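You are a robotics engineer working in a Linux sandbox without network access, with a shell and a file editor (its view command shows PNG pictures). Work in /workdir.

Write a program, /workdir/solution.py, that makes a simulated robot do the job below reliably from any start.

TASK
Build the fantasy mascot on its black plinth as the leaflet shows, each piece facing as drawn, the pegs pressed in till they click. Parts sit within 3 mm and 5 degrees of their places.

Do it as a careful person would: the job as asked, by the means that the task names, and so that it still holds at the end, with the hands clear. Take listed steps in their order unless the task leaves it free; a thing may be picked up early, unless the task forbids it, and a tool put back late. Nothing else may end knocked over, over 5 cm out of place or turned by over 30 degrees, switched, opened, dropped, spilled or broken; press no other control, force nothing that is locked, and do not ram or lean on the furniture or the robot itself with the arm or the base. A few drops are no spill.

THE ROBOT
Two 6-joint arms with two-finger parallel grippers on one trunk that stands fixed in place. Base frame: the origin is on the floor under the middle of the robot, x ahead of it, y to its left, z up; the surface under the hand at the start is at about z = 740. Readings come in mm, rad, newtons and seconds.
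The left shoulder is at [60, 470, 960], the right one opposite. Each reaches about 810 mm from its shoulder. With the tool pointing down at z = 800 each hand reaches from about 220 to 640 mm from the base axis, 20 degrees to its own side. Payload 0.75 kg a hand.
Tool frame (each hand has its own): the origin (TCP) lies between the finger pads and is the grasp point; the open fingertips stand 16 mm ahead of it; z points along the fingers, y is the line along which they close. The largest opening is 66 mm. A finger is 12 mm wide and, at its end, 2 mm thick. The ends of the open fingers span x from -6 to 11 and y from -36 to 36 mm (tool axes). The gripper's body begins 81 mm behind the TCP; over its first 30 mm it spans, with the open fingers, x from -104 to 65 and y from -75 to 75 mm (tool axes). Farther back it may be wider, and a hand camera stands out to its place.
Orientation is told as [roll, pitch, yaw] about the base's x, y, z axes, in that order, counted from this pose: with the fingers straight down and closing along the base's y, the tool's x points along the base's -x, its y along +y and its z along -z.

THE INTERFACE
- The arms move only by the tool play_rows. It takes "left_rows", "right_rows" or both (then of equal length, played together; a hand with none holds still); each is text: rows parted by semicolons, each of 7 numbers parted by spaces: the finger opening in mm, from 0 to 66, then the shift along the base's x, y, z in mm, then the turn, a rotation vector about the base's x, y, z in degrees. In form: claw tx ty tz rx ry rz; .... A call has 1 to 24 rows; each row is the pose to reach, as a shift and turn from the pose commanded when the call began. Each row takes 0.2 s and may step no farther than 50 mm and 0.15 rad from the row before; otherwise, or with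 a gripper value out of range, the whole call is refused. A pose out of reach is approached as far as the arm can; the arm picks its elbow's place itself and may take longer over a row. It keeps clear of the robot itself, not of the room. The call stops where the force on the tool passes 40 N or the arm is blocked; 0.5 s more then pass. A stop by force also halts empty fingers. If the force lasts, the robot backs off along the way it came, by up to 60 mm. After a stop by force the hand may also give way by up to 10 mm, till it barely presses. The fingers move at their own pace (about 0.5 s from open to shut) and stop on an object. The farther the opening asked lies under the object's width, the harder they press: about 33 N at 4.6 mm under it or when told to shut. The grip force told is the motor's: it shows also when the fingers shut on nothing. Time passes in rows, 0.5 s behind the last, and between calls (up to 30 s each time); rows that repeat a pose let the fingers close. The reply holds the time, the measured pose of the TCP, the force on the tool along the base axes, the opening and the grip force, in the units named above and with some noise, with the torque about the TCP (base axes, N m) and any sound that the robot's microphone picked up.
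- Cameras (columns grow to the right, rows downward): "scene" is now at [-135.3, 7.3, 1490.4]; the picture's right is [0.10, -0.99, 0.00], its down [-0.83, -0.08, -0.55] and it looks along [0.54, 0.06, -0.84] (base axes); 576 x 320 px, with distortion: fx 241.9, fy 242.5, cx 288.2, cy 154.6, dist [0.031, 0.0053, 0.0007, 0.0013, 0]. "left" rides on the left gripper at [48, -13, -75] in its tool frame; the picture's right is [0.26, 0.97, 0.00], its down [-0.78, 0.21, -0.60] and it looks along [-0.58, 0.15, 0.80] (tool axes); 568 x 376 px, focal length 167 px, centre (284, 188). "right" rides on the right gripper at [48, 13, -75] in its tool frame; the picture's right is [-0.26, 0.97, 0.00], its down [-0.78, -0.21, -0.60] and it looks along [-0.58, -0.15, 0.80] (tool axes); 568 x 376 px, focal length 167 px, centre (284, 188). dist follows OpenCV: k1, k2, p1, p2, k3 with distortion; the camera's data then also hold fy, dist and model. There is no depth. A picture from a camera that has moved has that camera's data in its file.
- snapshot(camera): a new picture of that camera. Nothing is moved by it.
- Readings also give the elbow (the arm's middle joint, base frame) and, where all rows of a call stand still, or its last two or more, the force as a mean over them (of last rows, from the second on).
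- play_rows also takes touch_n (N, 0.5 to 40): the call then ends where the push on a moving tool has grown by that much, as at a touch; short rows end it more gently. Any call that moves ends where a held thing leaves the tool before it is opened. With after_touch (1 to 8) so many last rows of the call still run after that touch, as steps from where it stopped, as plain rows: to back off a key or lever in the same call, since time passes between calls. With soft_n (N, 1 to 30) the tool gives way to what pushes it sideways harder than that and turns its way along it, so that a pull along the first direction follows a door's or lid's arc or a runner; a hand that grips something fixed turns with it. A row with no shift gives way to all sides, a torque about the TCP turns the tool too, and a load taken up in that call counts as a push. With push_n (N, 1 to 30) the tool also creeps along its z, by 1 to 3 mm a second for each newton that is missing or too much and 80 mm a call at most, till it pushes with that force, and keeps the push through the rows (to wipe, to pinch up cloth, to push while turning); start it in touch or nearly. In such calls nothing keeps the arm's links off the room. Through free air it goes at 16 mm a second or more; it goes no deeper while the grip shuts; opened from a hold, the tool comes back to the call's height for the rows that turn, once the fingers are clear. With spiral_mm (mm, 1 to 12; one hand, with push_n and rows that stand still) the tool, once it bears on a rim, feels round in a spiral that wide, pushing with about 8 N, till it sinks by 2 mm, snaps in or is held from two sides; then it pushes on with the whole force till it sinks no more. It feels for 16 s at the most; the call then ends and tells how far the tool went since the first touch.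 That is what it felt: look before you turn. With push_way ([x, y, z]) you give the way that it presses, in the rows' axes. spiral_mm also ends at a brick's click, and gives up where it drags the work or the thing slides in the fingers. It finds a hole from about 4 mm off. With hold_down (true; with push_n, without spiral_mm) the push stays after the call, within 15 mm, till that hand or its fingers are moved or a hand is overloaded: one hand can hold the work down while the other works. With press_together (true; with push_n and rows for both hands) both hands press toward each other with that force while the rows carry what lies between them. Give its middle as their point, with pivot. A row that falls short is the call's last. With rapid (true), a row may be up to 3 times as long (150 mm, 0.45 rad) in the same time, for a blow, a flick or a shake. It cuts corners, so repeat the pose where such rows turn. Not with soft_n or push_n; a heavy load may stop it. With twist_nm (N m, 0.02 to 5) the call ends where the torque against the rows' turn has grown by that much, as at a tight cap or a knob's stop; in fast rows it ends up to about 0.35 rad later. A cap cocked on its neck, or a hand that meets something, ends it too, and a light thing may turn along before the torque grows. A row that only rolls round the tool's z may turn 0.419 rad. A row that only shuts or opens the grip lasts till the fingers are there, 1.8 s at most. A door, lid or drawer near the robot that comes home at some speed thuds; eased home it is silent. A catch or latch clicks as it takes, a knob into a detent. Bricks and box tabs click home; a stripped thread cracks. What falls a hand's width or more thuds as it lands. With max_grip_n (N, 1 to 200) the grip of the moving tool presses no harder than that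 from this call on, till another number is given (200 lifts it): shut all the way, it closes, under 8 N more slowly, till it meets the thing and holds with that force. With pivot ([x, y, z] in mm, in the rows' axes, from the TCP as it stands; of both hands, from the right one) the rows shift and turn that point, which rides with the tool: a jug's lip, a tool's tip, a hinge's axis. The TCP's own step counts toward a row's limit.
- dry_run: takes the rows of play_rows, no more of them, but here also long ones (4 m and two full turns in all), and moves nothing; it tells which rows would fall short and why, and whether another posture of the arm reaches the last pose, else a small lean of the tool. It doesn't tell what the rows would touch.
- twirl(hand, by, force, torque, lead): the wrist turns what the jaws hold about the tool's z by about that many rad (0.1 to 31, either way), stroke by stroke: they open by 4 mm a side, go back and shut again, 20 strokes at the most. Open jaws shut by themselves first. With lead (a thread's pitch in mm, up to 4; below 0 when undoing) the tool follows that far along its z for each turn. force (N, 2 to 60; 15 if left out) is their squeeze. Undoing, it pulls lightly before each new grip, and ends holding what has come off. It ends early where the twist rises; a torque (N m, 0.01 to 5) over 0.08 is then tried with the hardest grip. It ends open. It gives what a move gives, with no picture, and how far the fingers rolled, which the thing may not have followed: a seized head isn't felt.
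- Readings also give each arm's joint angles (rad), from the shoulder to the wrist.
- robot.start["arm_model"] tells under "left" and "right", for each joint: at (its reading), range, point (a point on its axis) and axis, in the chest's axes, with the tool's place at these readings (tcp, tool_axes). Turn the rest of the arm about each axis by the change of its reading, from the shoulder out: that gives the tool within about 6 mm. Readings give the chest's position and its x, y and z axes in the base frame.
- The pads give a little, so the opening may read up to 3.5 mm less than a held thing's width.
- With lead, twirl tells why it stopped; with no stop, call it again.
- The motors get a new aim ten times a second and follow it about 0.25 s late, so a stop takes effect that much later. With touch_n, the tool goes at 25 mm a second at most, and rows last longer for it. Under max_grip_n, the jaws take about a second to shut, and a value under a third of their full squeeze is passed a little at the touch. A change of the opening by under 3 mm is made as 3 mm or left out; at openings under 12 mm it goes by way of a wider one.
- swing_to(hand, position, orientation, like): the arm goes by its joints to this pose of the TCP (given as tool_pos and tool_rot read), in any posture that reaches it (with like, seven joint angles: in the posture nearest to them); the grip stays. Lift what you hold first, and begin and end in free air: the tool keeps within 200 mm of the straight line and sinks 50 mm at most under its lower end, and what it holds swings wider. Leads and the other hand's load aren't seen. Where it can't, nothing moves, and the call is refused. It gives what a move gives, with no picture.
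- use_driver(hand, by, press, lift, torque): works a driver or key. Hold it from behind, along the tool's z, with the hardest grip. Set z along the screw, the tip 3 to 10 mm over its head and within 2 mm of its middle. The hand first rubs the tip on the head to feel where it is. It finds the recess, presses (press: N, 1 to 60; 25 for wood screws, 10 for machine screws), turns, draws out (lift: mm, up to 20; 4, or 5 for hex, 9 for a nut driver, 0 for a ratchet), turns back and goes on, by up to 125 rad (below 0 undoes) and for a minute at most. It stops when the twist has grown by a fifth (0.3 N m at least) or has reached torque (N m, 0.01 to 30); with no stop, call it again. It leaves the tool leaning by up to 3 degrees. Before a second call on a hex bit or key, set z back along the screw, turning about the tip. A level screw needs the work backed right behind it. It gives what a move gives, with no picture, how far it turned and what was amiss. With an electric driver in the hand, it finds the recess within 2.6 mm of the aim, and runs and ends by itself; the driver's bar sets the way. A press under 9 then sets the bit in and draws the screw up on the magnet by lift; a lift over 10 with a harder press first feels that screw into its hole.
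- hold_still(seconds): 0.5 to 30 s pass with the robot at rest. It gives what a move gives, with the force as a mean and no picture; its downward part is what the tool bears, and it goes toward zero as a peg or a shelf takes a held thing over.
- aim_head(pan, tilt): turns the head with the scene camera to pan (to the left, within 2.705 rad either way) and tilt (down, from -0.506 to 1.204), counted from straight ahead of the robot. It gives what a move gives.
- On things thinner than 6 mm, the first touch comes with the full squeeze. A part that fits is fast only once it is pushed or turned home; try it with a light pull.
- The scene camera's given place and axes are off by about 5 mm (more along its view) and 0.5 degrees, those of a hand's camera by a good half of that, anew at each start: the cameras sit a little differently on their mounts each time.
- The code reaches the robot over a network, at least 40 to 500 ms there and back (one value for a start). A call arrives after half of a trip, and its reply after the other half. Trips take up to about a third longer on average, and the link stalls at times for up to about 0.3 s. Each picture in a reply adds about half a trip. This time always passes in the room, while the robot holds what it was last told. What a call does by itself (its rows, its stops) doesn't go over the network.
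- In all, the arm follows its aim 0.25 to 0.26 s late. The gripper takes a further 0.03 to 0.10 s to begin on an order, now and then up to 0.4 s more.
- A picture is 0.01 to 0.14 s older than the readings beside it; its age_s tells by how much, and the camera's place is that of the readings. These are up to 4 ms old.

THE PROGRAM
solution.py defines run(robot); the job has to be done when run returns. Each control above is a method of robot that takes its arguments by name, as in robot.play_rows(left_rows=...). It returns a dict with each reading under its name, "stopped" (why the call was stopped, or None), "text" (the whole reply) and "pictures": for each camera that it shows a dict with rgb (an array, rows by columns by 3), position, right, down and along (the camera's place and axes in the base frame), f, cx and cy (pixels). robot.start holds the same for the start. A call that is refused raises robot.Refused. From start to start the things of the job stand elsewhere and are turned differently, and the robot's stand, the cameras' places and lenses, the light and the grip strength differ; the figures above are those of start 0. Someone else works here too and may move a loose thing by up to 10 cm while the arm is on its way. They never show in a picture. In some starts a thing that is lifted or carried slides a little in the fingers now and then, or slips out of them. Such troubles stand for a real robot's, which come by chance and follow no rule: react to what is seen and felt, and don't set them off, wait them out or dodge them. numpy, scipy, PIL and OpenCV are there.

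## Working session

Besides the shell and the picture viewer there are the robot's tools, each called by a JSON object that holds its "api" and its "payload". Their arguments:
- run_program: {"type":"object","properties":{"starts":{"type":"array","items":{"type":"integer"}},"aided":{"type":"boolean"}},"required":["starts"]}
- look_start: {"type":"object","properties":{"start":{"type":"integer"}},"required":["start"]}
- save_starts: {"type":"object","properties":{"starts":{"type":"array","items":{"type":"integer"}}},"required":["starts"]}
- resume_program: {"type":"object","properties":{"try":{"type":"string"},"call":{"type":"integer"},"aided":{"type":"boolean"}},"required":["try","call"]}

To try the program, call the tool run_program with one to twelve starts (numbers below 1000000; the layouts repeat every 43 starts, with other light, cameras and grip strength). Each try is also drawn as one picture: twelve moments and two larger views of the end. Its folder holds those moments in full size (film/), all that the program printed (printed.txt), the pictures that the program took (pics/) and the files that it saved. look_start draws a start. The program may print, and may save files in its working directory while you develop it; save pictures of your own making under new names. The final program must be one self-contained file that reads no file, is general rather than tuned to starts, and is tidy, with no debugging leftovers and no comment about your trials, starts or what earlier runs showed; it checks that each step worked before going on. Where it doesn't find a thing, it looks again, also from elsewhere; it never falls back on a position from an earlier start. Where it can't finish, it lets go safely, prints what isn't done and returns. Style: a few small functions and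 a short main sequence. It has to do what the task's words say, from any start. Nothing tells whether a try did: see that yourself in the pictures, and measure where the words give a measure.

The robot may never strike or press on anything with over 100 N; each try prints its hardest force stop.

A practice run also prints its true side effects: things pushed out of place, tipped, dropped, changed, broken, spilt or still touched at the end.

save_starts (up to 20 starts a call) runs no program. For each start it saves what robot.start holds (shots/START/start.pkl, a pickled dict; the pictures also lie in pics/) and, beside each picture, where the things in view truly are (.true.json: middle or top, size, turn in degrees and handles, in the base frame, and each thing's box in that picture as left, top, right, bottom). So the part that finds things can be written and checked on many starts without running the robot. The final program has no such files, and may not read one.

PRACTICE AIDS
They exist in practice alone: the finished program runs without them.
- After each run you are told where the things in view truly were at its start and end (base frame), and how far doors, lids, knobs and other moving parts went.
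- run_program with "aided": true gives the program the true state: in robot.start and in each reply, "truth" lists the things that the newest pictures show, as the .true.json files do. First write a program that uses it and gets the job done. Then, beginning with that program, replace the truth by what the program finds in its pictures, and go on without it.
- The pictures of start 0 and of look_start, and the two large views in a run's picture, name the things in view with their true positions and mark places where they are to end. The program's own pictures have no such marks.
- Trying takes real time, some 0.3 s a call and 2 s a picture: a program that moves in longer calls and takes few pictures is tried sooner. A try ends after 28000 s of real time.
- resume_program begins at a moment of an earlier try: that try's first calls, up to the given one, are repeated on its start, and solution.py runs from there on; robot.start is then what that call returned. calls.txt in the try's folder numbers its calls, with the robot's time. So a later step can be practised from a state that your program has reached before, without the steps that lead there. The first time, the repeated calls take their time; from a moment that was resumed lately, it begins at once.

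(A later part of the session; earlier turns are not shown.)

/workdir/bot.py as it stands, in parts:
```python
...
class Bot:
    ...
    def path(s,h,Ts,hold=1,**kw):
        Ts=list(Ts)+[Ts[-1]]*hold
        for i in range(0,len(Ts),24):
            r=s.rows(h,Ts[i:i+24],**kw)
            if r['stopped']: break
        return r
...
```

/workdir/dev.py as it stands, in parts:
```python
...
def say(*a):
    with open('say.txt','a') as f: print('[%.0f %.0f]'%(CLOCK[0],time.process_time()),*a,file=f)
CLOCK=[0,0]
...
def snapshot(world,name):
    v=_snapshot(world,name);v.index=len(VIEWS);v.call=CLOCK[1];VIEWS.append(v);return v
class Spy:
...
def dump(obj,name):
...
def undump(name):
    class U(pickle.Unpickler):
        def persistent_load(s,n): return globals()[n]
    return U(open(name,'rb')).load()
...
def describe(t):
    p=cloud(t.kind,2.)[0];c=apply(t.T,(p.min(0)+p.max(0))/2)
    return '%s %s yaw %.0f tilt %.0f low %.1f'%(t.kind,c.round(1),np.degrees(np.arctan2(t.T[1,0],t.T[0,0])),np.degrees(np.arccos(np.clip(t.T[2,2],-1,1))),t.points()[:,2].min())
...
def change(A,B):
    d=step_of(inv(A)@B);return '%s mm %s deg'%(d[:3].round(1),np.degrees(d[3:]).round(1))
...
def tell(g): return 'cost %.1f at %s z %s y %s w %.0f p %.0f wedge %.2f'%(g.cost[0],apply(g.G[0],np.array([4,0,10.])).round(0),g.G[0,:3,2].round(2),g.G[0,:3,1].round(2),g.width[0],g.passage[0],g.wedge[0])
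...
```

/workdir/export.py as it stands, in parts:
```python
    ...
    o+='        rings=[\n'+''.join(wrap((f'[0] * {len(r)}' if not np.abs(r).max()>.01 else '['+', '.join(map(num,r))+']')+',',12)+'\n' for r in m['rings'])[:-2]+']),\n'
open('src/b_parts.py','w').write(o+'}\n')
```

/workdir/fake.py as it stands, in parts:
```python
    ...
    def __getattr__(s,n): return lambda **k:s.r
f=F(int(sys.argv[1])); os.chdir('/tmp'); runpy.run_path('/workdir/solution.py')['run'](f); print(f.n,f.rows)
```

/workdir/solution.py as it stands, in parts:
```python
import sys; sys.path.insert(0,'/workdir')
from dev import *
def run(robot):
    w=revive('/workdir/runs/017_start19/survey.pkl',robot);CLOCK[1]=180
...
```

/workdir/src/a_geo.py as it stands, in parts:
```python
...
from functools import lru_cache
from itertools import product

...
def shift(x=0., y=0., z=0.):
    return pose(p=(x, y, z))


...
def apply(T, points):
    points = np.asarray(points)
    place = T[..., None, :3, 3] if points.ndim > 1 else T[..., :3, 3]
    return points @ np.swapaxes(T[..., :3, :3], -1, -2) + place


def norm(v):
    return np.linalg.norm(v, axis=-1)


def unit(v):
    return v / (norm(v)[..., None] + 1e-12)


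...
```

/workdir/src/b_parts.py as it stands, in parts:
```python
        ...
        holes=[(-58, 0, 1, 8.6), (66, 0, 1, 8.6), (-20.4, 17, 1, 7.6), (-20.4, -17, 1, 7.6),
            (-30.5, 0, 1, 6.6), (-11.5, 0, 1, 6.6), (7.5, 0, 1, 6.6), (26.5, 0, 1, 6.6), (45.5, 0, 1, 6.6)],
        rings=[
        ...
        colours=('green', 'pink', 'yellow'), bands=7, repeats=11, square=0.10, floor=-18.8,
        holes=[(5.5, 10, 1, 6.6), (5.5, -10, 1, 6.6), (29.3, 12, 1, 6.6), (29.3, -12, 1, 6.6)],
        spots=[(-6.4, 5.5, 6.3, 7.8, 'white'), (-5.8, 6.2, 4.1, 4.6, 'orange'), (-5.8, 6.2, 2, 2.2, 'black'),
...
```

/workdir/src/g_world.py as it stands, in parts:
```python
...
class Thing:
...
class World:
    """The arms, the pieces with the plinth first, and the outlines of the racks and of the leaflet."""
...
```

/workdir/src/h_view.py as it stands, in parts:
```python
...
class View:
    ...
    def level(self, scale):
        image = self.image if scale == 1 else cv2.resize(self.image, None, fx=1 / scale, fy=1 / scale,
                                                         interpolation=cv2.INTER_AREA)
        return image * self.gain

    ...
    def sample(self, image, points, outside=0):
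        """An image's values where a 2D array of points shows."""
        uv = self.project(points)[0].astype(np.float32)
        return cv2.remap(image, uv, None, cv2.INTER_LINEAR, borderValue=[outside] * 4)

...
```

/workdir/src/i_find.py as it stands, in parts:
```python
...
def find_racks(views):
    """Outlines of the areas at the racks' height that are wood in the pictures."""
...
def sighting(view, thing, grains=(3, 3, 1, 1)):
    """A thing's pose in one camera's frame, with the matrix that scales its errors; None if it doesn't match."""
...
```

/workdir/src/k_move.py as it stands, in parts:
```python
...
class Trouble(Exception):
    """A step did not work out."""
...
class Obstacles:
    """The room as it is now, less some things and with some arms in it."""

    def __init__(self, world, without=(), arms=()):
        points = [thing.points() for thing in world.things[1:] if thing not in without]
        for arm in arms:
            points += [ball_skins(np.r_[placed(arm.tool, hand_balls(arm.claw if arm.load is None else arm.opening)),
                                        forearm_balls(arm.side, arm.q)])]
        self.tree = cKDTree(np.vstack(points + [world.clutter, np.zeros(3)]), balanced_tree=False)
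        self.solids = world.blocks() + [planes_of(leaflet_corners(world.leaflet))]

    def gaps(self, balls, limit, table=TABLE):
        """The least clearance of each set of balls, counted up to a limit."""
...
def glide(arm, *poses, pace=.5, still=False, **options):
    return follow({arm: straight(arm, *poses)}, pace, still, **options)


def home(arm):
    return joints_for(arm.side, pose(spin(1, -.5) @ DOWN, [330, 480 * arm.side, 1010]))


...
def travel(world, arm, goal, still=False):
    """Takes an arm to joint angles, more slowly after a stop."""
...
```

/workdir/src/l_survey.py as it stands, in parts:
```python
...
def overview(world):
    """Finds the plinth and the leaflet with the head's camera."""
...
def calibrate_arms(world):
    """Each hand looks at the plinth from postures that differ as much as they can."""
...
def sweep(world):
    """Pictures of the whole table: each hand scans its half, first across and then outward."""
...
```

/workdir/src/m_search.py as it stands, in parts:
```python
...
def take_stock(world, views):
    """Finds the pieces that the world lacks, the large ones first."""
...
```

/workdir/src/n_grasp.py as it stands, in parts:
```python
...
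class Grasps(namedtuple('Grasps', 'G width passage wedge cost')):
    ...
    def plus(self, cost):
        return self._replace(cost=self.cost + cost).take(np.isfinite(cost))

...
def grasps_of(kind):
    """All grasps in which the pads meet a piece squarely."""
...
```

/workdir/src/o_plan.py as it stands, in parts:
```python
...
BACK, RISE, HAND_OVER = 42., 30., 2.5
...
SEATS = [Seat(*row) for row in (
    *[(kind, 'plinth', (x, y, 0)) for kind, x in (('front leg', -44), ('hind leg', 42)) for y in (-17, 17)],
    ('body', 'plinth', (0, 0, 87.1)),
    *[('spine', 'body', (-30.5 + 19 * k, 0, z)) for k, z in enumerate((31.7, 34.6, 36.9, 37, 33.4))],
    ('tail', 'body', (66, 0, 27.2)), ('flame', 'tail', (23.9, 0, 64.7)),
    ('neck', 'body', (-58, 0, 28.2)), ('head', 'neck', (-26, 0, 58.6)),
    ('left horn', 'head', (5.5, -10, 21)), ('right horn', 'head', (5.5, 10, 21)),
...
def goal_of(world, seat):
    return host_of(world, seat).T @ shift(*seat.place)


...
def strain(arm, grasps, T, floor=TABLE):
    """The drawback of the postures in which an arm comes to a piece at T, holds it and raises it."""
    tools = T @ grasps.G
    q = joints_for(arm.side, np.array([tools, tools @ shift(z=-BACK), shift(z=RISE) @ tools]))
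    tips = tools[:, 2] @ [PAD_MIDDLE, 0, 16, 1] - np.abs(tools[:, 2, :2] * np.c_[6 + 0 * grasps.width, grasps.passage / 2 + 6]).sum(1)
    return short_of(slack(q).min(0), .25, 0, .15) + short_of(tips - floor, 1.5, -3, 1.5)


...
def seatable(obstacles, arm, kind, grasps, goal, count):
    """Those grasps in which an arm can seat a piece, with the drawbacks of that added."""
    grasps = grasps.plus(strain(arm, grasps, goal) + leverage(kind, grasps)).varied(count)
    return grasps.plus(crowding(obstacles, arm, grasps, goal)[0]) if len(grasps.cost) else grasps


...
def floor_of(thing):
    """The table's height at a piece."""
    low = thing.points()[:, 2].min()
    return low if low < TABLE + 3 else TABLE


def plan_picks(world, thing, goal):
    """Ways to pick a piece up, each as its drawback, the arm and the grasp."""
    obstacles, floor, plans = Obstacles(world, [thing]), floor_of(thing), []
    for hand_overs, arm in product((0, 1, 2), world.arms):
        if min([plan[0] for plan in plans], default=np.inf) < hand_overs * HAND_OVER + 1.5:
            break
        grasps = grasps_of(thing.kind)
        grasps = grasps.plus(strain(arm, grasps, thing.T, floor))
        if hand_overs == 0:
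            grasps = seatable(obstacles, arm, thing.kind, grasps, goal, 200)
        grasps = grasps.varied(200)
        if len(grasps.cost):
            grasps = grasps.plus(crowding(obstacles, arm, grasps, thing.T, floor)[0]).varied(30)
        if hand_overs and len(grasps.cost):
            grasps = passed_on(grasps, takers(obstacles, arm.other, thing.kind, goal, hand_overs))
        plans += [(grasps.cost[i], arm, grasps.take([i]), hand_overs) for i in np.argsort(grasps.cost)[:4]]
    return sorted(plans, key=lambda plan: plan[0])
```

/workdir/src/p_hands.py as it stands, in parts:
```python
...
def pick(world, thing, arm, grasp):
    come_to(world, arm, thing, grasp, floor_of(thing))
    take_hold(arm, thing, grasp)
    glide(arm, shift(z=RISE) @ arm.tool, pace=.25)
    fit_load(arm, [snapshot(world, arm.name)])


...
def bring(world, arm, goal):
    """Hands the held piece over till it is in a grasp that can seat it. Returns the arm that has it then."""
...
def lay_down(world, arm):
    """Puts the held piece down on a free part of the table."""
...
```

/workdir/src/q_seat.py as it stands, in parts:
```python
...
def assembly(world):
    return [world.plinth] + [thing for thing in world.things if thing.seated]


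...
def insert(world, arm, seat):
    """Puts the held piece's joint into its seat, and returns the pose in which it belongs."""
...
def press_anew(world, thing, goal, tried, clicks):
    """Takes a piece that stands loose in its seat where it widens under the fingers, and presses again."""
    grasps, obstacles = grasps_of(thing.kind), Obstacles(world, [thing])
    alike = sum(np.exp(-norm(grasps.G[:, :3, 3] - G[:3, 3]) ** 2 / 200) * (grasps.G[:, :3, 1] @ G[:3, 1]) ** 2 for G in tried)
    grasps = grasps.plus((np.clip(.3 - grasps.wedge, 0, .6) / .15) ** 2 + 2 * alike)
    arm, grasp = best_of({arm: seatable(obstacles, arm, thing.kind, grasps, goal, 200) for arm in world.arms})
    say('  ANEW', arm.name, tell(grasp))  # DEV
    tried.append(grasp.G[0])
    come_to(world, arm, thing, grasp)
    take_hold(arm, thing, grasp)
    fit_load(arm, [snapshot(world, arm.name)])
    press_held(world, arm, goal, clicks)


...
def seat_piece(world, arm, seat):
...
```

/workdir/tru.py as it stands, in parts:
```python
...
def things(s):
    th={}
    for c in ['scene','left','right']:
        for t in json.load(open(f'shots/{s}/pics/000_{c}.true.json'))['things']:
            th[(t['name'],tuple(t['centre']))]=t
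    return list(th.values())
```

View /workdir/v/a.png

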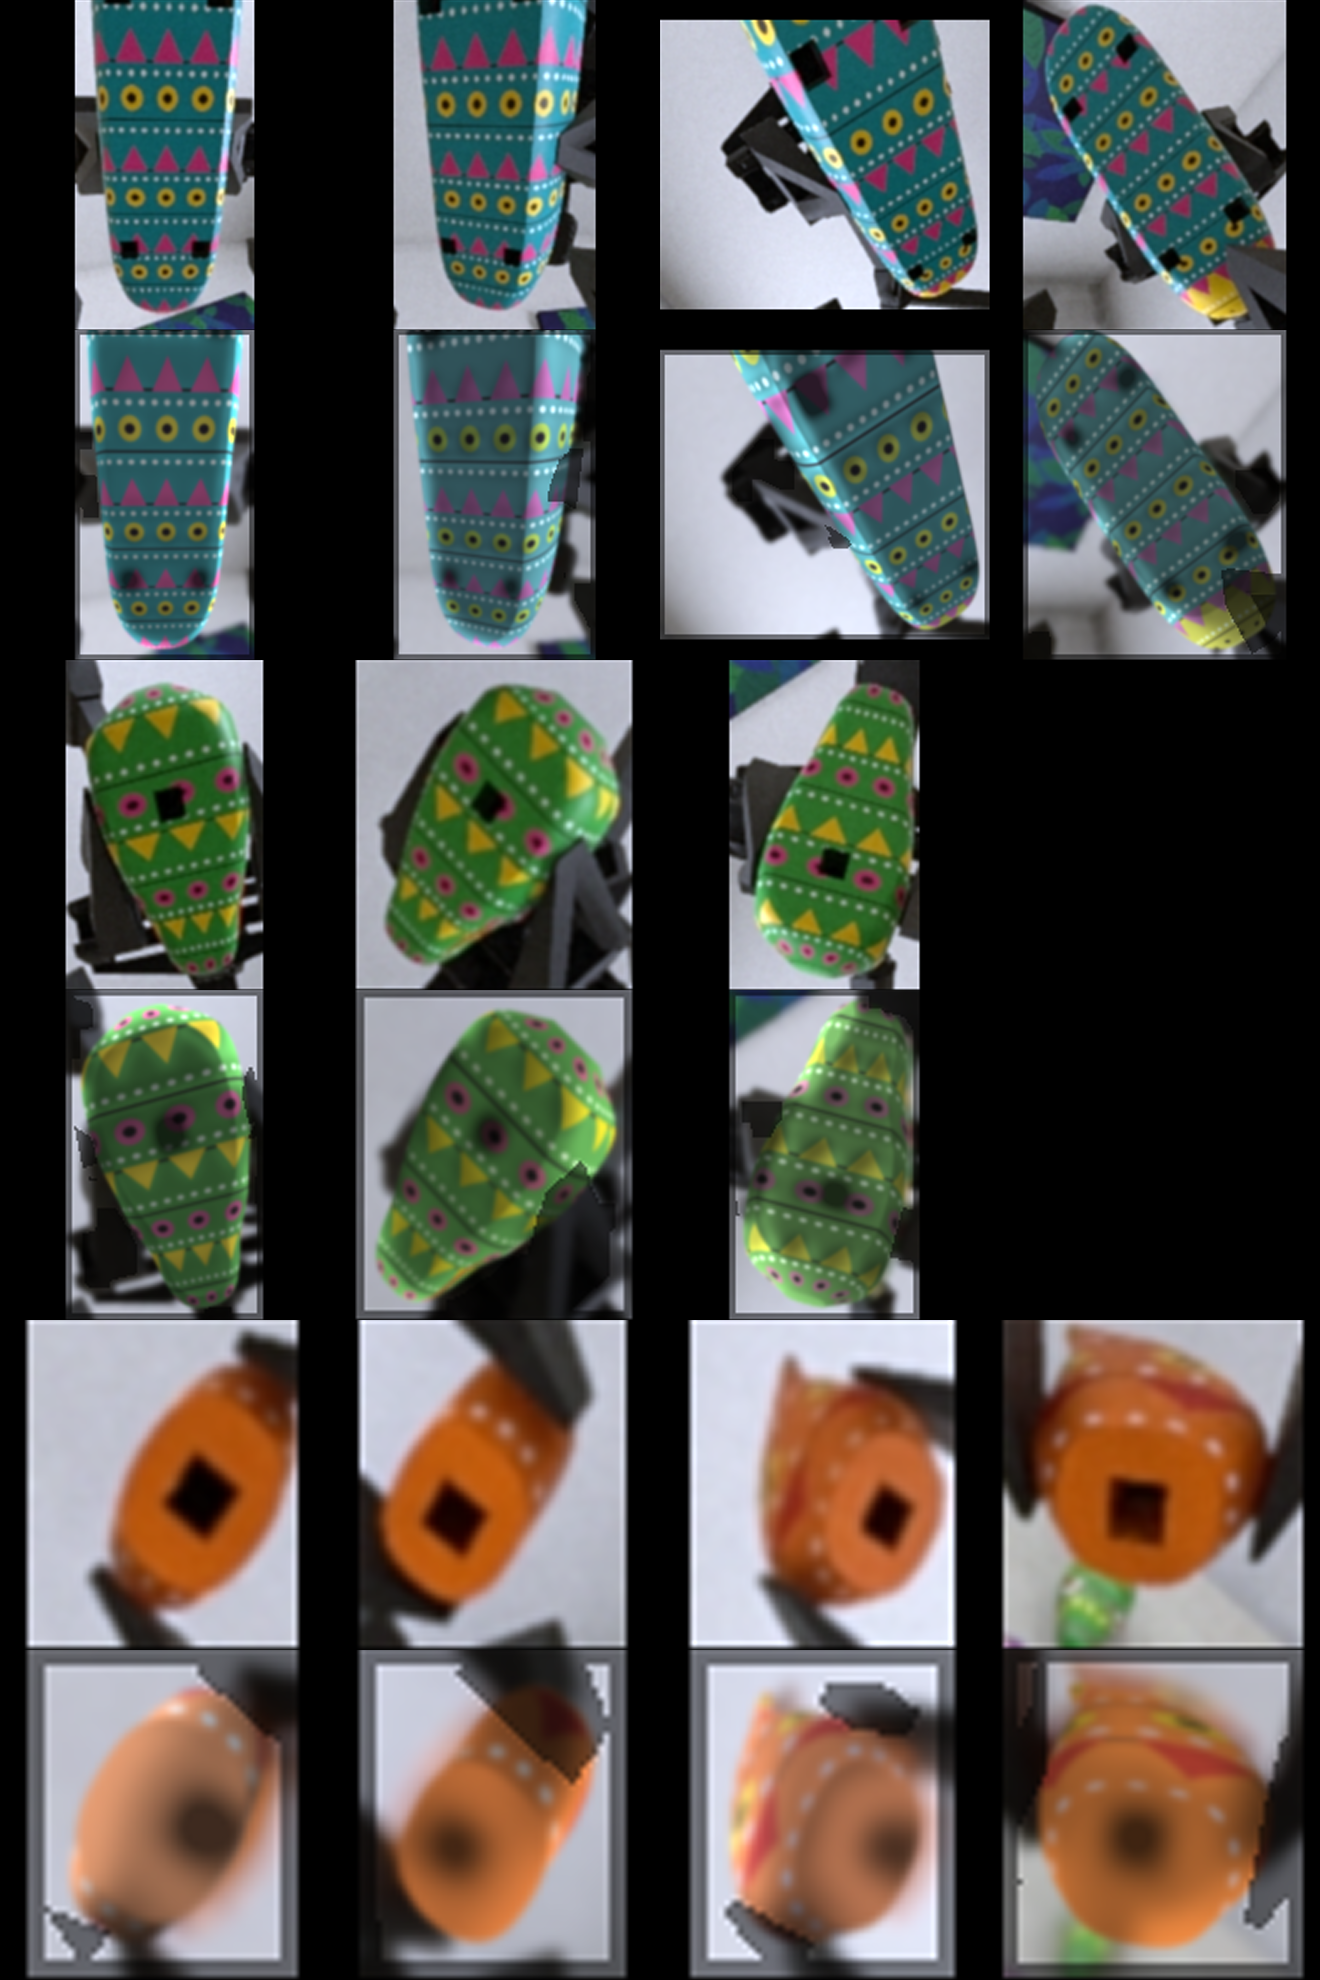

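```bash
cd /workdir && cat > t.py <<'E'
import dev
from dev import *
for kind,z in (('body',-28.6),('head',-18.8),('flame',0)):
    w,out=undump('runs/034_start19/under_%s.pkl'%kind);t=next(t for t in w.things if t.kind==kind)
    for V,T in out:
        t.T=T;v=V[1]
        r=fit([[t]],[v],[(4,.1)],(2,2,1.4,1,1,1,.7,.7,.7,.7,.7),(.1,.0003))
        x,y=np.meshgrid(np.arange(-80,80,.2),np.arange(-30,30,.2))
        im=v.sample(v.level(1),apply(t.T,np.dstack([x,y,0*x+z])),200).max(2)
        lev=np.median(im[(np.abs(x)<8)&(np.abs(y)<8)]) if kind!='flame' else im[(np.abs(x)<6)&(np.abs(y)<6)].max()
        n,lab,st,c=cv2.connectedComponentsWithStats((im<.55*lev).astype(np.uint8))
        print(kind,'%.2f'%r.misfit[0],change(T,t.T),unit(apply(inv(t.T),v.C[:3,3])).round(2),[(round(c[i,0]*.2-80,2),round(c[i,1]*.2-30,2),round(st[i,4]**.5*.2,1)) for i in range(1,n) if 25<st[i,4]*.04<130 and st[i,2]<70 and st[i,3]<70])
E
timeout 200 python t.py | sed 's/np.float64//g'
```

```text
body 0.13 [-0.9 -0.6  5.8] mm [0.3 0.2 0.4] deg [ 0.02  0.05 -1.  ] [((41.54), (-17.03), (8.0)), ((41.51), (17.09), (8.0))]
body 0.14 [-1.2 -0.   6.4] mm [0.8 0.2 0.4] deg [-0.1  -0.36 -0.93] [((41.25), (-17.27), (7.9)), ((-41.76), (17.02), (5.1)), ((41.41), (17.24), (7.8))]
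body 0.18 [-3.   1.9  5.3] mm [0.7 0.2 0.3] deg [ 0.33 -0.22 -0.92] [((41.55), (-17.23), (8.4)), ((-43.74), (-16.81), (7.6)), ((-44.24), (17.02), (7.8))]
body 0.16 [-1.3  2.   6. ] mm [0.3 0.1 0.5] deg [-0.4   0.01 -0.91] [((41.4), (-17.03), (7.8)), ((-44.56), (-16.58), (8.1)), ((-44.68), (16.79), (8.4)), ((41.44), (17.03), (8.1))]
head 0.15 [-1.  -0.   3.9] mm [-0.4 -0.9  0.3] deg [ 0.08  0.03 -1.  ] [((16.35), (-0.0), (7.9))]
head 0.15 [ 0.6 -0.6  5.2] mm [-0.9  0.3  0.3] deg [ 0.28  0.38 -0.88] [((16.47), (-0.03), (7.7)), ((74.79), (13.81), (5.8)), ((65.33), (18.99), (7.1))]
head 0.15 [-0.9 -2.7  4. ] mm [-0.4  0.1  0.4] deg [ 0.47 -0.1  -0.87] [((16.41), (-0.11), (7.9)), ((17.59), (28.27), (5.3))]
head 1.00 [-0. -0. -0.] mm [ 0.  0. -0.] deg [ 0.04  0.97 -0.24] []
flame 0.43 [1.2 3.6 5.4] mm [2.4 3.7 2.8] deg [ 0.08 -0.06 -0.99] [((1.03), (-0.14), (6.0))]
flame 0.62 [4.9 2.7 5.5] mm [ 2.3 -8.2 -3.4] deg [-0.58 -0.12 -0.81] [((-1.8), (-0.28), (6.3))]
flame 0.45 [2.4 5.3 3.4] mm [ 0.8  1.4 -0. ] deg [-0.11 -0.49 -0.87] [((0.16), (0.15), (5.7))]
flame 0.30 [0.9 1.7 3.7] mm [ 0.6  0.3 -0.1] deg [-0.1   0.41 -0.91] [((0.1), (-0.02), (5.9))]
```

```bash
cd /workdir && python - <<'E'
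s=open('src/b_parts.py').read()
s=s.replace("(26.5, 0, 1, 6.6), (45.5, 0, 1, 6.6)],","(26.5, 0, 1, 6.6), (45.5, 0, 1, 6.6),\n            (-44.5, 17, -1, 8.6), (-44.5, -17, -1, 8.6), (41.5, 17, -1, 8.6), (41.5, -17, -1, 8.6)],")
s=s.replace("(29.3, 12, 1, 6.6), (29.3, -12, 1, 6.6)],","(29.3, 12, 1, 6.6), (29.3, -12, 1, 6.6), (16.4, 0, -1, 8.6)],")
open('src/b_parts.py','w').write(s)
s=open('src/o_plan.py').read()
s=s.replace("('body', 'plinth', (0, 0, 87.1))","('body', 'plinth', (.5, 0, 87.1))").replace("(-26, 0, 58.6)","(-28.1, 0, 58.6)").replace("14.3","16.4")
s=s.replace('''def plan_picks(world, thing, goal):
    """Ways to pick a piece up, each as its drawback, the arm and the grasp."""
    obstacles, floor, plans = Obstacles(world, [thing]), floor_of(thing), []
''','''def unlike(grasps, tried):
    """The grasps with a drawback for being like ones that were tried."""
    return grasps.plus(sum(np.exp(-norm(grasps.G[:, :3, 3] - G[:3, 3]) ** 2 / 200 - norm(grasps.G[:, :3, 2] - G[:3, 2]) ** 2)
                           * 3 * (grasps.G[:, :3, 1] @ G[:3, 1]) ** 2 for G in tried) + 0 * grasps.cost)


def plan_picks(world, thing, goal, tried=()):
    """Ways to pick a piece up, each as its drawback, the arm and the grasp."""
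    obstacles, floor, plans = Obstacles(world, [thing]), floor_of(thing), []
''')
s=s.replace('''        grasps = grasps_of(thing.kind)
        grasps = grasps.plus(strain(arm, grasps, thing.T, floor))''','''        grasps = unlike(grasps_of(thing.kind), tried)
        grasps = grasps.plus(strain(arm, grasps, thing.T, floor))''')
open('src/o_plan.py','w').write(s)
s=open('src/k_move.py').read()
s=s.replace('''"""The room as it is now, less some things and with some arms in it."""

    def __init__(self, world, without=(), arms=()):
        points = [thing.points() for thing in world.things[1:] if thing not in without]''','''"""The room as it is now, less some things, with some arms in it and with things that are yet to come."""

    def __init__(self, world, without=(), arms=(), coming=()):
        points = [thing.points() for thing in [*world.things[1:], *coming] if thing not in without]''')
open('src/k_move.py','w').write(s)
s=open('src/q_seat.py').read()
s=s.replace('''    grasps, obstacles = grasps_of(thing.kind), Obstacles(world, [thing])
    alike = sum(np.exp(-norm(grasps.G[:, :3, 3] - G[:3, 3]) ** 2 / 200) * (grasps.G[:, :3, 1] @ G[:3, 1]) ** 2 for G in tried)
    grasps = grasps.plus((np.clip(.3 - grasps.wedge, 0, .6) / .15) ** 2 + 2 * alike)
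''','''    grasps, obstacles = unlike(grasps_of(thing.kind), tried), Obstacles(world, [thing])
    grasps = grasps.plus((np.clip(.3 - grasps.wedge, 0, .6) / .15) ** 2)
''')
open('src/q_seat.py','w').write(s)
open('src/r_main.py','w').write('''# ---------------------------------------------------------------- the job


def survey(world):
    overview(world)
    sightings = calibrate_arms(world)
    views = sweep(world)
    world.racks = find_racks(views)
    take_stock(world, views + [sighting.view for sighting in sightings])


def hardest(world, seats):
    """The seat that suffers most if the others are filled before it."""
    def drawback(seat, others):
        obstacles = Obstacles(world, coming=[Thing(other.kind, goal_of(world, other)) for other in others if other is not seat])
        return min(seatable(obstacles, arm, seat.kind, grasps_of(seat.kind), goal_of(world, seat), 100).cost.min(initial=50)
                   for arm in world.arms)
    return seats[0] if len(seats) == 1 else max(seats, key=lambda seat: drawback(seat, seats) - drawback(seat, []))


def fetch(world, seat, tried):
    """Picks up a piece for a seat, and returns the arm that holds it."""
    plans = [(*plan, thing) for thing in world.things if thing.kind == seat.kind and not thing.seated
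             for plan in plan_picks(world, thing, goal_of(world, seat), tried)]
    if not plans:
        raise Trouble('no %s can be picked up' % seat.kind)
    _, arm, grasp, hand_overs, thing = min(plans, key=lambda plan: plan[0])
    say('PLAN', seat.kind, seat.place, arm.name, hand_overs, tell(grasp), describe(thing))  # DEV
    tried.append(grasp.G[0])
    pick(world, thing, arm, grasp)
    return arm


def clear_hands(world):
    """Lays down what the hands hold and takes them out of the way."""
    for arm in sorted(world.arms, key=lambda arm: arm.load is not None):
        if arm.load:
            glide(arm, shift(z=RISE) @ arm.tool, pace=.3)
            lay_down(world, arm)
        travel(world, arm, home(arm))


def fill(world, seat):
    tried = []
    for _ in range(3):
        try:
            arm = fetch(world, seat, tried)
            return seat_piece(world, bring(world, arm, goal_of(world, seat)), seat)
        except Trouble as trouble:
            trouble_dump(world, trouble)  # DEV
            clear_hands(world)
            world.things = [thing for thing in world.things if thing.kind != seat.kind or thing.seated]
            take_stock(world, sweep(world))
    raise Trouble('the %s could not be fitted' % seat.kind)


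def run(robot):
    robot = Spy(robot)  # DEV
    world = World(robot)
    survey(world)
    dump((world,), 'ck_survey_%d.pkl' % CLOCK[1])  # DEV
    say('FOUND', len(world.things) - 1)  # DEV
    for _, step in groupby(SEATS, lambda seat: seat.kind.split()[-1]):
        seats = list(step)
        while seats:
            seat = hardest(world, seats)
            seats.remove(seat)
            fill(world, seat)
            dump((world,), 'ck%d_%d.pkl' % (len(assembly(world)) - 1, CLOCK[1]))  # DEV
    clear_hands(world)
''')
s=open('src/a_geo.py').read()
s=s.replace("from itertools import product","from itertools import groupby, product")
open('src/a_geo.py','w').write(s)
s=open('dev.py').read()
s=s.replace("VIEWS.append(v);return v","VIEWS.append(v);del VIEWS[:-40];return v").replace("v.index=len(VIEWS);","")
s+='''def trouble_dump(w,e):
    import traceback
    say('TROUBLE',CLOCK[1],e,[f.name for f in traceback.extract_tb(e.__traceback__)]);dump((w,MOVES[-40:],VIEWS[-14:]),'trouble_%d.pkl'%CLOCK[1])
def full(robot):
    try: run(robot)
    finally:
        if VIEWS: dump((VIEWS[-1].world,MOVES,VIEWS),'state.pkl')
'''
open('dev.py','w').write(s)
open('solution.py','w').write("import sys; sys.path.insert(0,'/workdir')\nfrom dev import full as run\n")
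E
```

```text
(no output)
```

{"api": "run_program", "payload": {"starts": [19,0]}}

```text
start 19: the program crashed; ended at 680 s after 447 calls; force stops 1, the hardest at 70 N; side effects: none; picture: runs/035_start19/film.png
truly, at the start (base frame, mm): mascot plinth middle [452.0, 11.0, 751.0], turned -3.0 degrees; mascot body middle [258.0, 135.0, 773.0], turned -79.0 degrees; front leg middle [500.0, 385.0, 749.0], turned 141.0 degrees; front leg middle [417.0, 395.0, 749.0], turned 101.0 degrees; big hind leg middle [633.0, 156.0, 754.0], turned 165.0 degrees; big hind leg middle [549.0, 372.0, 750.0], turned 18.0 degrees; back spine middle [340.0, -195.0, 771.0], turned -90.0 degrees; back spine middle [340.0, -237.0, 771.0], turned 90.0 degrees; back spine middle [341.0, -282.0, 771.0], turned 0.0 degrees; back spine middle [340.0, -327.0, 771.0], turned -90.0 degrees; back spine middle [340.0, -369.0, 771.0], turned 90.0 degrees; ruffed neck middle [244.0, 310.0, 757.0], turned 107.0 degrees; curved tail middle [533.0, 310.0, 748.0], turned -3.0 degrees; left wing middle [616.0, -186.0, 744.0], turned 114.0 degrees; right wing middle [286.0, -476.0, 747.0], turned 164.0 degrees; mascot head middle [324.0, 424.0, 761.0], turned 167.0 degrees
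truly, at the end (base frame, mm): mascot plinth middle [440.0, 40.0, 751.0], turned 6.0 degrees; mascot body middle [258.0, 135.0, 773.0], turned -79.0 degrees; front leg middle [499.0, 386.0, 749.0], turned 143.0 degrees; front leg middle [390.0, 52.0, 791.0], turned 5.0 degrees; big hind leg middle [633.0, 156.0, 754.0], turned 165.0 degrees; big hind leg middle [474.0, 497.0, 750.0], turned -37.0 degrees; ruffed neck middle [244.0, 310.0, 757.0], turned 107.0 degrees; curved tail middle [533.0, 310.0, 748.0], turned -3.0 degrees; left wing middle [616.0, -186.0, 744.0], turned 114.0 degrees; right wing middle [286.0, -476.0, 747.0], turned 164.0 degrees; mascot head middle [324.0, 424.0, 761.0], turned 167.0 degrees; tail flame middle [273.0, -36.0, 747.0], turned 85.0 degrees; left horn middle [521.0, -447.0, 744.0], turned -21.0 degrees; left ear middle [502.0, -469.0, 745.0], turned -134.0 degrees; right horn middle [242.0, -239.0, 747.0], turned -32.0 degrees; right ear middle [449.0, -139.0, 745.0], turned -36.0 degrees
Traceback (most recent call last):
  File "/workdir/src/r_main.py", line 48, in fill
    return seat_piece(world, bring(world, arm, goal_of(world, seat)), seat)
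  File "/workdir/src/q_seat.py", line 229, in seat_piece
    goal, tried = insert(world, arm, seat), [inv(arm.grip)]
                  ~~~~~~^^^^^^^^^^^^^^^^^^
  File "/workdir/src/q_seat.py", line 146, in insert
    goal = sight_joint(world, arm, seat)
  File "/workdir/src/q_seat.py", line 94, in sight_joint
    raise Trouble('the %s or its seat is not to be seen' % seat.kind)
dev.Trouble: the hind leg or its seat is not to be seen

During handling of the above exception, another exception occurred:

Traceback (most recent call last):
  File "/workdir/src/k_move.py", line 214, in travel
    follow({arm: free_way(world, arm, goal)}, still=still)
    ~~~~~~^^^^^^^^^^^^^^^^^^^^^^^^^^^^^^^^^^^^^^^^^^^^^^^^
  File "/workdir/src/k_move.py", line 157, in follow
    raise Stopped('the arm was stopped')
dev.Stopped: the arm was stopped

During handling of the above exception, another exception occurred:

Traceback (most recent call last):
  File "/workdir/dev.py", line 91, in full
    try: run(robot)
         ~~~^^^^^^^
  File "/workdir/src/r_main.py", line 68, in run
    fill(world, seat)
    ~~~~^^^^^^^^^^^^^
  File "/workdir/src/r_main.py", line 51, in fill
    clear_hands(world)
    ~~~~~~~~~~~^^^^^^^
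  File "/workdir/src/r_main.py", line 40, in clear_hands
    travel(world, arm, home(arm))
    ~~~~~~^^^^^^^^^^^^^^^^^^^^^^^
  File "/workdir/src/k_move.py", line 216, in travel
    follow({arm: free_way(world, arm, goal)}, .4, still)
    ~~~~~~^^^^^^^^^^^^^^^^^^^^^^^^^^^^^^^^^^^^^^^^^^^^^^
  File "/workdir/src/k_move.py", line 157, in follow
    raise Stopped('the arm was stopped')
dev.Stopped: the arm was stopped

start 0: the program crashed; ended at 1494 s after 896 calls; force stops 0; side effects: mz spine1 on the floor; picture: runs/035_start0/film.png
truly, at the start (base frame, mm): mascot plinth middle [465.0, -20.0, 751.0], turned -90.0 degrees; mascot body middle [329.0, 87.0, 773.0], turned 78.0 degrees; front leg middle [600.0, 235.0, 749.0], turned -2.0 degrees; front leg middle [289.0, 241.0, 749.0], turned 121.0 degrees; big hind leg middle [445.0, 363.0, 750.0], turned 91.0 degrees; big hind leg middle [581.0, -99.0, 750.0], turned -99.0 degrees; back spine middle [379.0, -188.0, 771.0], turned -95.0 degrees; back spine middle [376.0, -230.0, 771.0], turned 85.0 degrees; back spine middle [373.0, -275.0, 771.0], turned -5.0 degrees; back spine middle [368.0, -320.0, 771.0], turned -95.0 degrees; back spine middle [364.0, -361.0, 771.0], turned 85.0 degrees; ruffed neck middle [520.0, 482.0, 757.0], turned 104.0 degrees; curved tail middle [594.0, 50.0, 748.0], turned 87.0 degrees; left wing middle [468.0, -438.0, 754.0], turned -52.0 degrees; right wing middle [666.0, -242.0, 747.0], turned 178.0 degrees; mascot head middle [319.0, 326.0, 761.0], turned 117.0 degrees
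truly, at the end (base frame, mm): mascot plinth middle [467.0, -20.0, 751.0], turned -88.0 degrees; mascot body middle [466.0, -21.0, 853.0], turned -88.0 degrees; front leg middle [448.0, 28.0, 791.0], turned -88.0 degrees; big hind leg middle [451.0, -60.0, 791.0], turned -92.0 degrees; back spine middle [466.0, -10.0, 893.0], turned -90.0 degrees; back spine middle [467.0, -29.0, 895.0], turned -90.0 degrees; back spine middle [467.0, -48.0, 896.0], turned -88.0 degrees; back spine middle [465.0, 9.0, 891.0], turned -86.0 degrees; ruffed neck middle [520.0, 482.0, 757.0], turned 104.0 degrees; curved tail middle [594.0, 50.0, 748.0], turned 87.0 degrees; left wing middle [476.0, -445.0, 744.0], turned -61.0 degrees; right wing middle [666.0, -242.0, 747.0], turned 178.0 degrees; mascot head middle [319.0, 326.0, 761.0], turned 117.0 degrees; left horn middle [592.0, -444.0, 744.0], turned 120.0 degrees; left ear middle [380.0, -412.0, 745.0], turned 20.0 degrees; right ear middle [308.0, -398.0, 745.0], turned -30.0 degrees
Traceback (most recent call last):
  File "/workdir/dev.py", line 91, in full
    try: run(robot)
         ~~~^^^^^^^
  File "/workdir/src/r_main.py", line 68, in run
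    fill(world, seat)
    ~~~~^^^^^^^^^^^^^
  File "/workdir/src/r_main.py", line 54, in fill
    raise Trouble('the %s could not be fitted' % seat.kind)
dev.Trouble: the spine could not be fitted
```

```bash
cd /workdir && ./L 035_start0 "    off|    press|  watch|at grasp|  stay|  options|  match" | awk '/FOUND/{p=1} p' | cut -c1-190
```

```text
[264 30] FOUND 20
[264 34] PLAN hind leg (42, 17, 0) left 1 cost 5.3 at [-6.  3.  4.] z [ 0.29 -0.93  0.21] y [ 0.95  0.26 -0.16] w 35 p 35 wedge 0.01 hind leg [438.7 369.1 749.9] yaw 92 tilt 89 low 739.9
[285 34]   shut hind leg 32.2 [34.605]
[307 36]   shut hind leg 15.4 [17.13]
[348 44]   measure [0.212 0.228] [19609. 47480.] piece [-0.7 -1.3 -0.4] mm [ 0.   0.1 -1.2] deg host [-0.8  0.  -0.3] mm [ 0.1 -0.  -0. ] deg
[354 44]   in? False [-1.8  2.9 10.9] [-8.4 -7.1  8.1]
[368 44]   in? True [-1.5 -0.7  8.8] [-8.5 -5.2  7. ]
[370 44]   down [-3.437 -0.517  7.25 ] [0.002 0.008 0.002]
[370 45]   measure [0.188 0.215] [ 9068. 16709.] piece [3.8 0.7 0.9] mm [-0.9 -5.4  0.6] deg host [-0.1 -0.5 -0.5] mm [-0.  -0.1  0.1] deg
[370 45]   seen [0.786 0.237 8.324] [-0.01  -0.086  0.01 ]
[374 45]    TEXT 223 play_rows ['heard: snap']
[379 45] SEATED hind leg [0.132 0.161] [ 6350. 11689.] [0.3 0.2 0.2] mm [ 0.5  0.6 -0.6] deg [42.3 17.2  0.2]
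[379 52] PLAN front leg (-44, 17, 0) left 1 cost 5.0 at [-5.  2. -4.] z [-0.   -0.71 -0.71] y [ 1.  0. -0.] w 29 p 30 wedge -0.10 front leg [284.8 244.4 749.7] yaw 121 tilt 89 low 740.4
[400 52]   shut front leg 28.0 [28.982]
[420 55]   shut front leg 21.0 [22.276]
[446 57]   measure [0.154 0.25 ] [10806. 41577.] piece [-0.5 -0.4 -0.2] mm [ 0.4 -0.4 -0.2] deg host [0.5 1.2 0.6] mm [ 0.2 -0.2  0.2] deg
[456 58]   in? True [0.5 0.2 6.2] [-6.2 -8.5  3.5]
[458 58]   down [ 0.547 -0.291  1.908] [-0.001 -0.004 -0.003]
[458 58]   measure [0.142 0.278] [ 7291. 38526.] piece [0.2 0.1 0.4] mm [0.1 0.3 0.2] deg host [ 0.5 -0.3  0.3] mm [-0.1  0.2  0. ] deg
[458 58]   seen [ 0.17  -0.105  2.424] [ 0.001 -0.005 -0.   ]
[465 58]    TEXT 272 play_rows ['heard: snap']
[469 58] SEATED front leg [0.129 0.17 ] [ 5381. 30892.] [-0.   0.1 -0.4] mm [ 0.3  0.  -0.7] deg [-44.   17.1  -0.4]
[469 63] PLAN hind leg (42, -17, 0) right 2 cost 8.1 at [-1.  0. 53.] z [-0.04 -0.97 -0.26] y [ 0.99 -0.   -0.16] w 40 p 41 wedge 0.14 hind leg [580.  -92.5 748.6] yaw -99 tilt 89 low 738.6
[494 63]   shut hind leg 37.5 [40.133]
[514 66]   shut hind leg 16.2 [16.922]
[538 67]   shut hind leg 36.7 [40.205]
[561 73]   measure [0.33  0.211] [ 6490. 30612.] piece [ 0.2 -0.3  0.2] mm [0.3 0.1 0.2] deg host [-0.7 -0.2 -0.4] mm [-0.2 -0.4  0.1] deg
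[570 73]   in? True [-0.2  1.1  6.1] [-5.  -8.1  4.3]
[571 73]   down [0.057 0.878 2.032] [ 0.002 -0.001  0.003]
[571 74]   measure [0.355 0.29 ] [ 5019. 29581.] piece [-0.4 -0.6 -0. ] mm [-1.4  0.7 -0.5] deg host [ 0.  -0.1 -0.2] mm [1.  0.4 0.1] deg
[571 74]   seen [-0.635 -0.691  2.147] [-0.039  0.005 -0.01 ]
[579 74]    TEXT 337 play_rows ['heard: snap']
[584 74] SEATED hind leg [0.178 0.231] [ 4478. 19221.] [ 0.3 -0.2  0.2] mm [-0.4  0.1 -3.1] deg [ 42.3 -17.2   0.2]
[584 77] PLAN front leg (-44, -17, 0) left 1 cost 8.5 at [ 1.  0. 24.] z [ 0.01 -0.97  0.26] y [-1.    0.    0.04] w 16 p 17 wedge 0.68 front leg [594.7 243.2 749.3] yaw -2 tilt 90 low 740.1
[601 78]   shut front leg 14.3 [16.033]
[631 80]   shut front leg 21.6 [22.532]
[657 83]   measure [0.118 0.389] [13436. 35060.] piece [ 0.2 -1.1 -0.6] mm [ 0.1 -0.3 -0.7] deg host [-0.2  0.3  0.6] mm [-1.1 -0.3  0.2] deg
[657 85]   measure [0.124 0.383] [13422. 34733.] piece [ 0.1 -1.3 -0.6] mm [ 0.1 -0.3 -0.7] deg host [ 0.  -0.1  0.5] mm [-1.2 -0.5  0.2] deg
[668 85]   in? True [ 0.6 -0.3  3.4] [-3.7 -7.4  2.4]
[670 85]   down [0.89  0.518 1.443] [-0.    -0.     0.004]
[670 85]   measure [0.114 0.321] [ 8937. 28806.] piece [ 0.2 -0.3  0.4] mm [-0.8 -0.2  0. ] deg host [ 0.4 -0.4 -0.2] mm [-0.5  0.4 -0.2] deg
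[670 85]   seen [0.683 0.006 2.11 ] [-0.006 -0.012  0.006]
[678 85]    TEXT 388 play_rows ['heard: snap']
[682 86] SEATED front leg [0.143 0.359] [ 6414. 19884.] [ 0.4 -0.  -0.1] mm [ 1.   0.  -0.3] deg [-43.6 -17.   -0.1]
[682 86] PLAN body (0.5, 0, 87.1) left 0 cost 3.4 at [-3. -0.  2.] z [ 0.54 -0.   -0.84] y [-0.  1. -0.] w 58 p 58 wedge -0.02 body [326.3  91.6 771.9] yaw 78 tilt 0 low 738.2
[704 89]   shut body 57.7 [57.795]
[734 102]   measure [0.404 0.186] [72727. 21670.] piece [-0.5  0.6  0. ] mm [ 0.1  0.  -0.3] deg host [-0.4 -0.5 -1. ] mm [ 0.5  0.2 -0. ] deg
[734 105]   measure [0.234 0.192] [73116. 22001.] piece [-0.7  0.6 -0.1] mm [ 0.1 -0.  -0.3] deg host [-0.5 -0.5 -1.1] mm [0.5 0.1 0. ] deg
[747 105]   in? True [-0.6  0.3  3.3] [ 2.2 -1.2  2. ]
[749 105]   down [-0.655  0.268  1.183] [ 0.     0.004 -0.001]
[749 108]   measure [0.229 0.184] [66694.  5601.] piece [ 0.4 -0.4  0.3] mm [-0.1 -0.1  0.1] deg host [ 0.1 -0.1  0.6] mm [0. 0. 0.] deg
[749 108]   seen [-0.305 -0.321  1.677] [-0.002  0.001 -0.003]
[766 109] NO SNAP -4 body [0.226 0.203] [53065.  5347.] [-0.5  0.4 -1.6] mm [-0.  -0.2 -0.1] deg [-0.   0.4 85.5]
[766 109]   POKE left (-44, 0) cost 0.0 at [-44.  -1.  38.] z [ 0.07  0.11 -0.99] y [ 0.94 -0.35  0.03] w 0 p 0 wedge 0.00
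[798 110] NO SNAP -4 body [0.1   0.162] [11725.  1713.] [-0.1  0.3 -0.5] mm [ 0.4  0.1 -0. ] deg [ 0.4  0.3 86.6]
[798 110]   POKE right (42, 0) cost 0.0 at [42. -0. 43.] z [-0.07  0.04 -1.  ] y [ 0.99  0.09 -0.07] w 0 p 0 wedge 0.00
[830 111] NO SNAP -4 body [0.101 0.159] [11485.  2021.] [-0.1 -0.1  0.1] mm [ 0.5 -0.4  0.1] deg [ 0.4 -0.1 87.2]
[830 111]   POKE left (-44, 0) cost 0.1 at [-45.  -0.  38.] z [ 0.19  0.02 -0.98] y [0.38 0.92 0.09] w 0 p 0 wedge 0.00
[860 111] NO SNAP -4 body [0.16  0.277] [6240. 3284.] [ 0.6 -0.1  0.3] mm [ 0.4  1.  -0.2] deg [ 1.1 -0.1 87.4]
[860 112]   POKE right (42, 0) cost 0.0 at [42. -0. 43.] z [-0.07  0.08 -0.99] y [-0.15 -0.99 -0.07] w 0 p 0 wedge 0.00
[886 112] NO SNAP -4 body [0.153 0.141] [5947. 1092.] [ 0.5 -0.1 -2.1] mm [-1.  -0.1  0.6] deg [ 1.  -0.1 85. ]
[886 120] PLAN spine (7.5, 0, 36.9) right 0 cost 1.7 at [ 2.  0. 18.] z [-0.26  0.   -0.97] y [0. 1. 0.] w 9 p 9 wedge 0.07 spine [ 373.3 -270.4  771.6] yaw -4 tilt 1 low 749.7
[906 120]   shut spine 7.8 [8.591]
[928 126]   measure [0.246 0.138] [ 2348. 56825.] piece [-0.2 -1.6 -1. ] mm [-0.4  1.9  1. ] deg host [-0.1 -0.2 -0.7] mm [ 0.4 -0.1  0.4] deg
[937 126]   in? True [ 0.1 -0.1  6.6] [10.2  9.3  2.6]
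[939 126]   down [ 0.25  -0.157  4.428] [-0.001  0.003 -0.001]
[939 127]   measure [0.216 0.125] [  738. 27237.] piece [ 0.3  0.9 -0.5] mm [ 0.6 -2.1  0.7] deg host [-0.2 -0.3 -0.3] mm [ 0.   0.1 -0. ] deg
[939 127]   seen [1.047 0.658 4.602] [ 0.009 -0.036  0.009]
[945 127]    TEXT 533 play_rows ['heard: snap']
[950 127] SEATED spine [0.15  0.108] [ 1127. 24200.] [0.9 0.5 1.7] mm [ 0.7 -0.2 -1.1] deg [ 8.4  0.5 38.6]
[950 134] PLAN spine (-11.5, 0, 34.6) right 0 cost 1.6 at [-2.  0. 20.] z [-0.83  0.   -0.56] y [ 0. -1. -0.] w 8 p 9 wedge 0.10 spine [ 379.6 -183.4  773.8] yaw -90 tilt 3 low 751.8
[978 134]   shut spine 7.8 [8.188]
[1014 141]   measure [0.24  0.129] [ 2487. 46776.] piece [-1.1  0.1 -0.8] mm [ 0.5 -1.1  2.9] deg host [ 0.1  0.1 -0.2] mm [-0.2  0.1 -0. ] deg
[1031 141]   in? False [-2.2  0.1 13.6] [-1.1 -0.4  8.5]
[1038 141]   in? False [-1.4  0.3 14.1] [ 0.2 -0.4  8.3]
[1046 141]   in? False [-2.6  0.5 14.3] [ 0.3 -0.9  8.8]
[1055 141]   in? False [-1.9  0.8 14.2] [1.6 0.4 7.8]
[1074 147]   measure [0.287 0.163] [ 2088. 43204.] piece [ 3.1 -1.3 -0.1] mm [ -4.  -13.4   1. ] deg host [-0.9  0.6 -0.1] mm [ 0.  0. -0.] deg
[1085 147]   in? False [-2.   0.8 14.5] [-7.7 -5.2  9.1]
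[1090 147]   in? False [-1.4  1.9 14.6] [1.4 0.9 7.2]
[1096 147]   in? False [-1.4  1.4 14.7] [0.5 0.9 6.5]
[1102 147]   in? False [-1.8  0.7 14.7] [-1.7 -1.7  7.9]
[1119 150]   measure [0.346 0.143] [ 2224. 34213.] piece [ 2.9 -0.   0.2] mm [ 0.7 -9.8 -2. ] deg host [ 0.3 -0.2  0.1] mm [-0.1 -0.   0. ] deg
[1129 150]   in? True [-1.3 -0.2  7.9] [1.4 2.1 3.2]
[1131 150]   down [-0.973  0.232  4.674] [0.004 0.007 0.   ]
[1131 150]   measure [0.263 0.181] [  504. 19480.] piece [ 1.7 -1.   0.5] mm [ 0.3 -3.   1.5] deg host [ 0.1  0.3 -0. ] mm [ 0.  -0.  -0.1] deg
[1131 150]   seen [ 0.959 -0.919  5.281] [ 0.011 -0.047  0.028]
[1135 150]    TEXT 621 play_rows ['heard: snap']
[1140 151] SEATED spine [0.149 0.219] [  910. 31929.] [ 0.9 -0.4  3.3] mm [ 2.  -0.5 -2.2] deg [-10.6  -0.4  37.9]
[1140 156] PLAN spine (26.5, 0, 37) right 0 cost 1.7 at [ 2.  0. 18.] z [-0.26  0.   -0.97] y [ 0. -1. -0.] w 9 p 9 wedge 0.07 spine [ 368.2 -315.6  770.4] yaw -94 tilt 1 low 748.4
[1158 157]   shut spine 7.8 [8.591]
[1177 162]   measure [0.29  0.124] [ 2199. 49330.] piece [-1.9 -1.2 -0.8] mm [0.  2.6 1.6] deg host [ 0.3 -0.4 -0.3] mm [-0.3 -0.1  0. ] deg
[1189 162]   in? True [-0.5 -0.4  6.6] [3.8 4.  4.1]
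[1191 162]    TEXT 649 play_rows ['heard: snap']
[1191 162]   down [ 0.178 -0.251  2.746] [-0.    -0.002  0.003]
[1191 163]   measure [0.267 0.119] [  743. 28160.] piece [0.8 0.8 0. ] mm [ 0.  -1.2  0.2] deg host [-0.1 -0.2  0.1] mm [-0.2 -0.2  0. ] deg
[1191 163]   seen [0.941 0.249 2.747] [ 0.004 -0.02   0.005]
[1198 164] SEATED spine [0.179 0.114] [ 1000. 25021.] [ 1.  -0.1  2.8] mm [-0.2  0.1  0.5] deg [27.5 -0.1 39.8]
[1198 167] PLAN spine (-30.5, 0, 31.7) right 0 cost 1.7 at [ 2.  0. 18.] z [-0.5   0.   -0.87] y [ 0. -1. -0.] w 9 p 9 wedge 0.08 spine [ 375.5 -224.4  772. ] yaw 85 tilt 0 low 750.0
[1226 168]   shut spine 7.8 [8.605]
[1228 168]   wide match [0.64  0.358] [266. 475.] [-2.9  1.5 -2.4] mm [ 3.6  1.8 -2.1] deg
[1233 168]    TEXT 670 play_rows ['heard: thud, thud, thud', 'stopped in row 18 (right hand): the held thing left the tool; the commanded pose is now the measured one']
[1233 168] CUT ['stopped in row 18 (right hand): the held thing left the tool; the commanded pose is now the measured one']
[1243 169] TROUBLE 674 the spine slipped out of the fingers ['fill', 'seat_piece', 'insert', 'sight_joint', 'check_hold']
[1292 172] yellow 24.5 [125. 129. 145. 415.]
[1292 172]     [ 266. -233.  771.] [('spine', 0.19), ('spine', 0.19), ('spine', 0.19)]
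[1292 172]     [ 266. -233.  771.] [('spine', 0.17)]
[1292 174] PLAN spine (-30.5, 0, 31.7) right 0 cost 5.7 at [ 2.  0. 18.] z [-0.5   0.   -0.87] y [ 0. -1. -0.] w 9 p 9 wedge 0.08 spine [ 268.9 -232.2  775.8] yaw 106 tilt 8 low 753.9
[1307 174]   shut spine 7.8 [8.605]
[1335 183]   measure [0.249 0.18 ] [ 2811. 33626.] piece [-0.3 -2.   0.6] mm [ 0.2  0.1 -2.6] deg host [0.8 1.8 0.5] mm [0.3 0.3 1. ] deg
[1355 183]   in? True [-1.7 -0.2  9.5] [-0.7 -0.6  2.2]
[1357 183]   down [-1.855  0.123  6.241] [ 0.     0.008 -0.002]
[1357 184]   measure [0.206 0.189] [  818. 22149.] piece [ 2.2  0.9 -0.1] mm [-1.6 -6.3  0.9] deg host [-0.7  0.2 -0.1] mm [-0.1  0.1  0.4] deg
[1357 184]   seen [1.735 0.23  6.456] [-0.024 -0.104  0.005]
[1364 184]    TEXT 758 play_rows ['heard: snap']
[1369 185] SEATED spine [0.142 0.141] [ 1043. 19298.] [1.2 0.1 3. ] mm [ 0.3 -1.2  0.2] deg [-29.3   0.1  34.7]
[1369 185] TROUBLE 763 no spine can be picked up ['fill', 'fetch']
[1415 187] TROUBLE 808 no spine can be picked up ['fill', 'fetch']
[1454 190] TROUBLE 852 no spine can be picked up ['fill', 'fetch']
```

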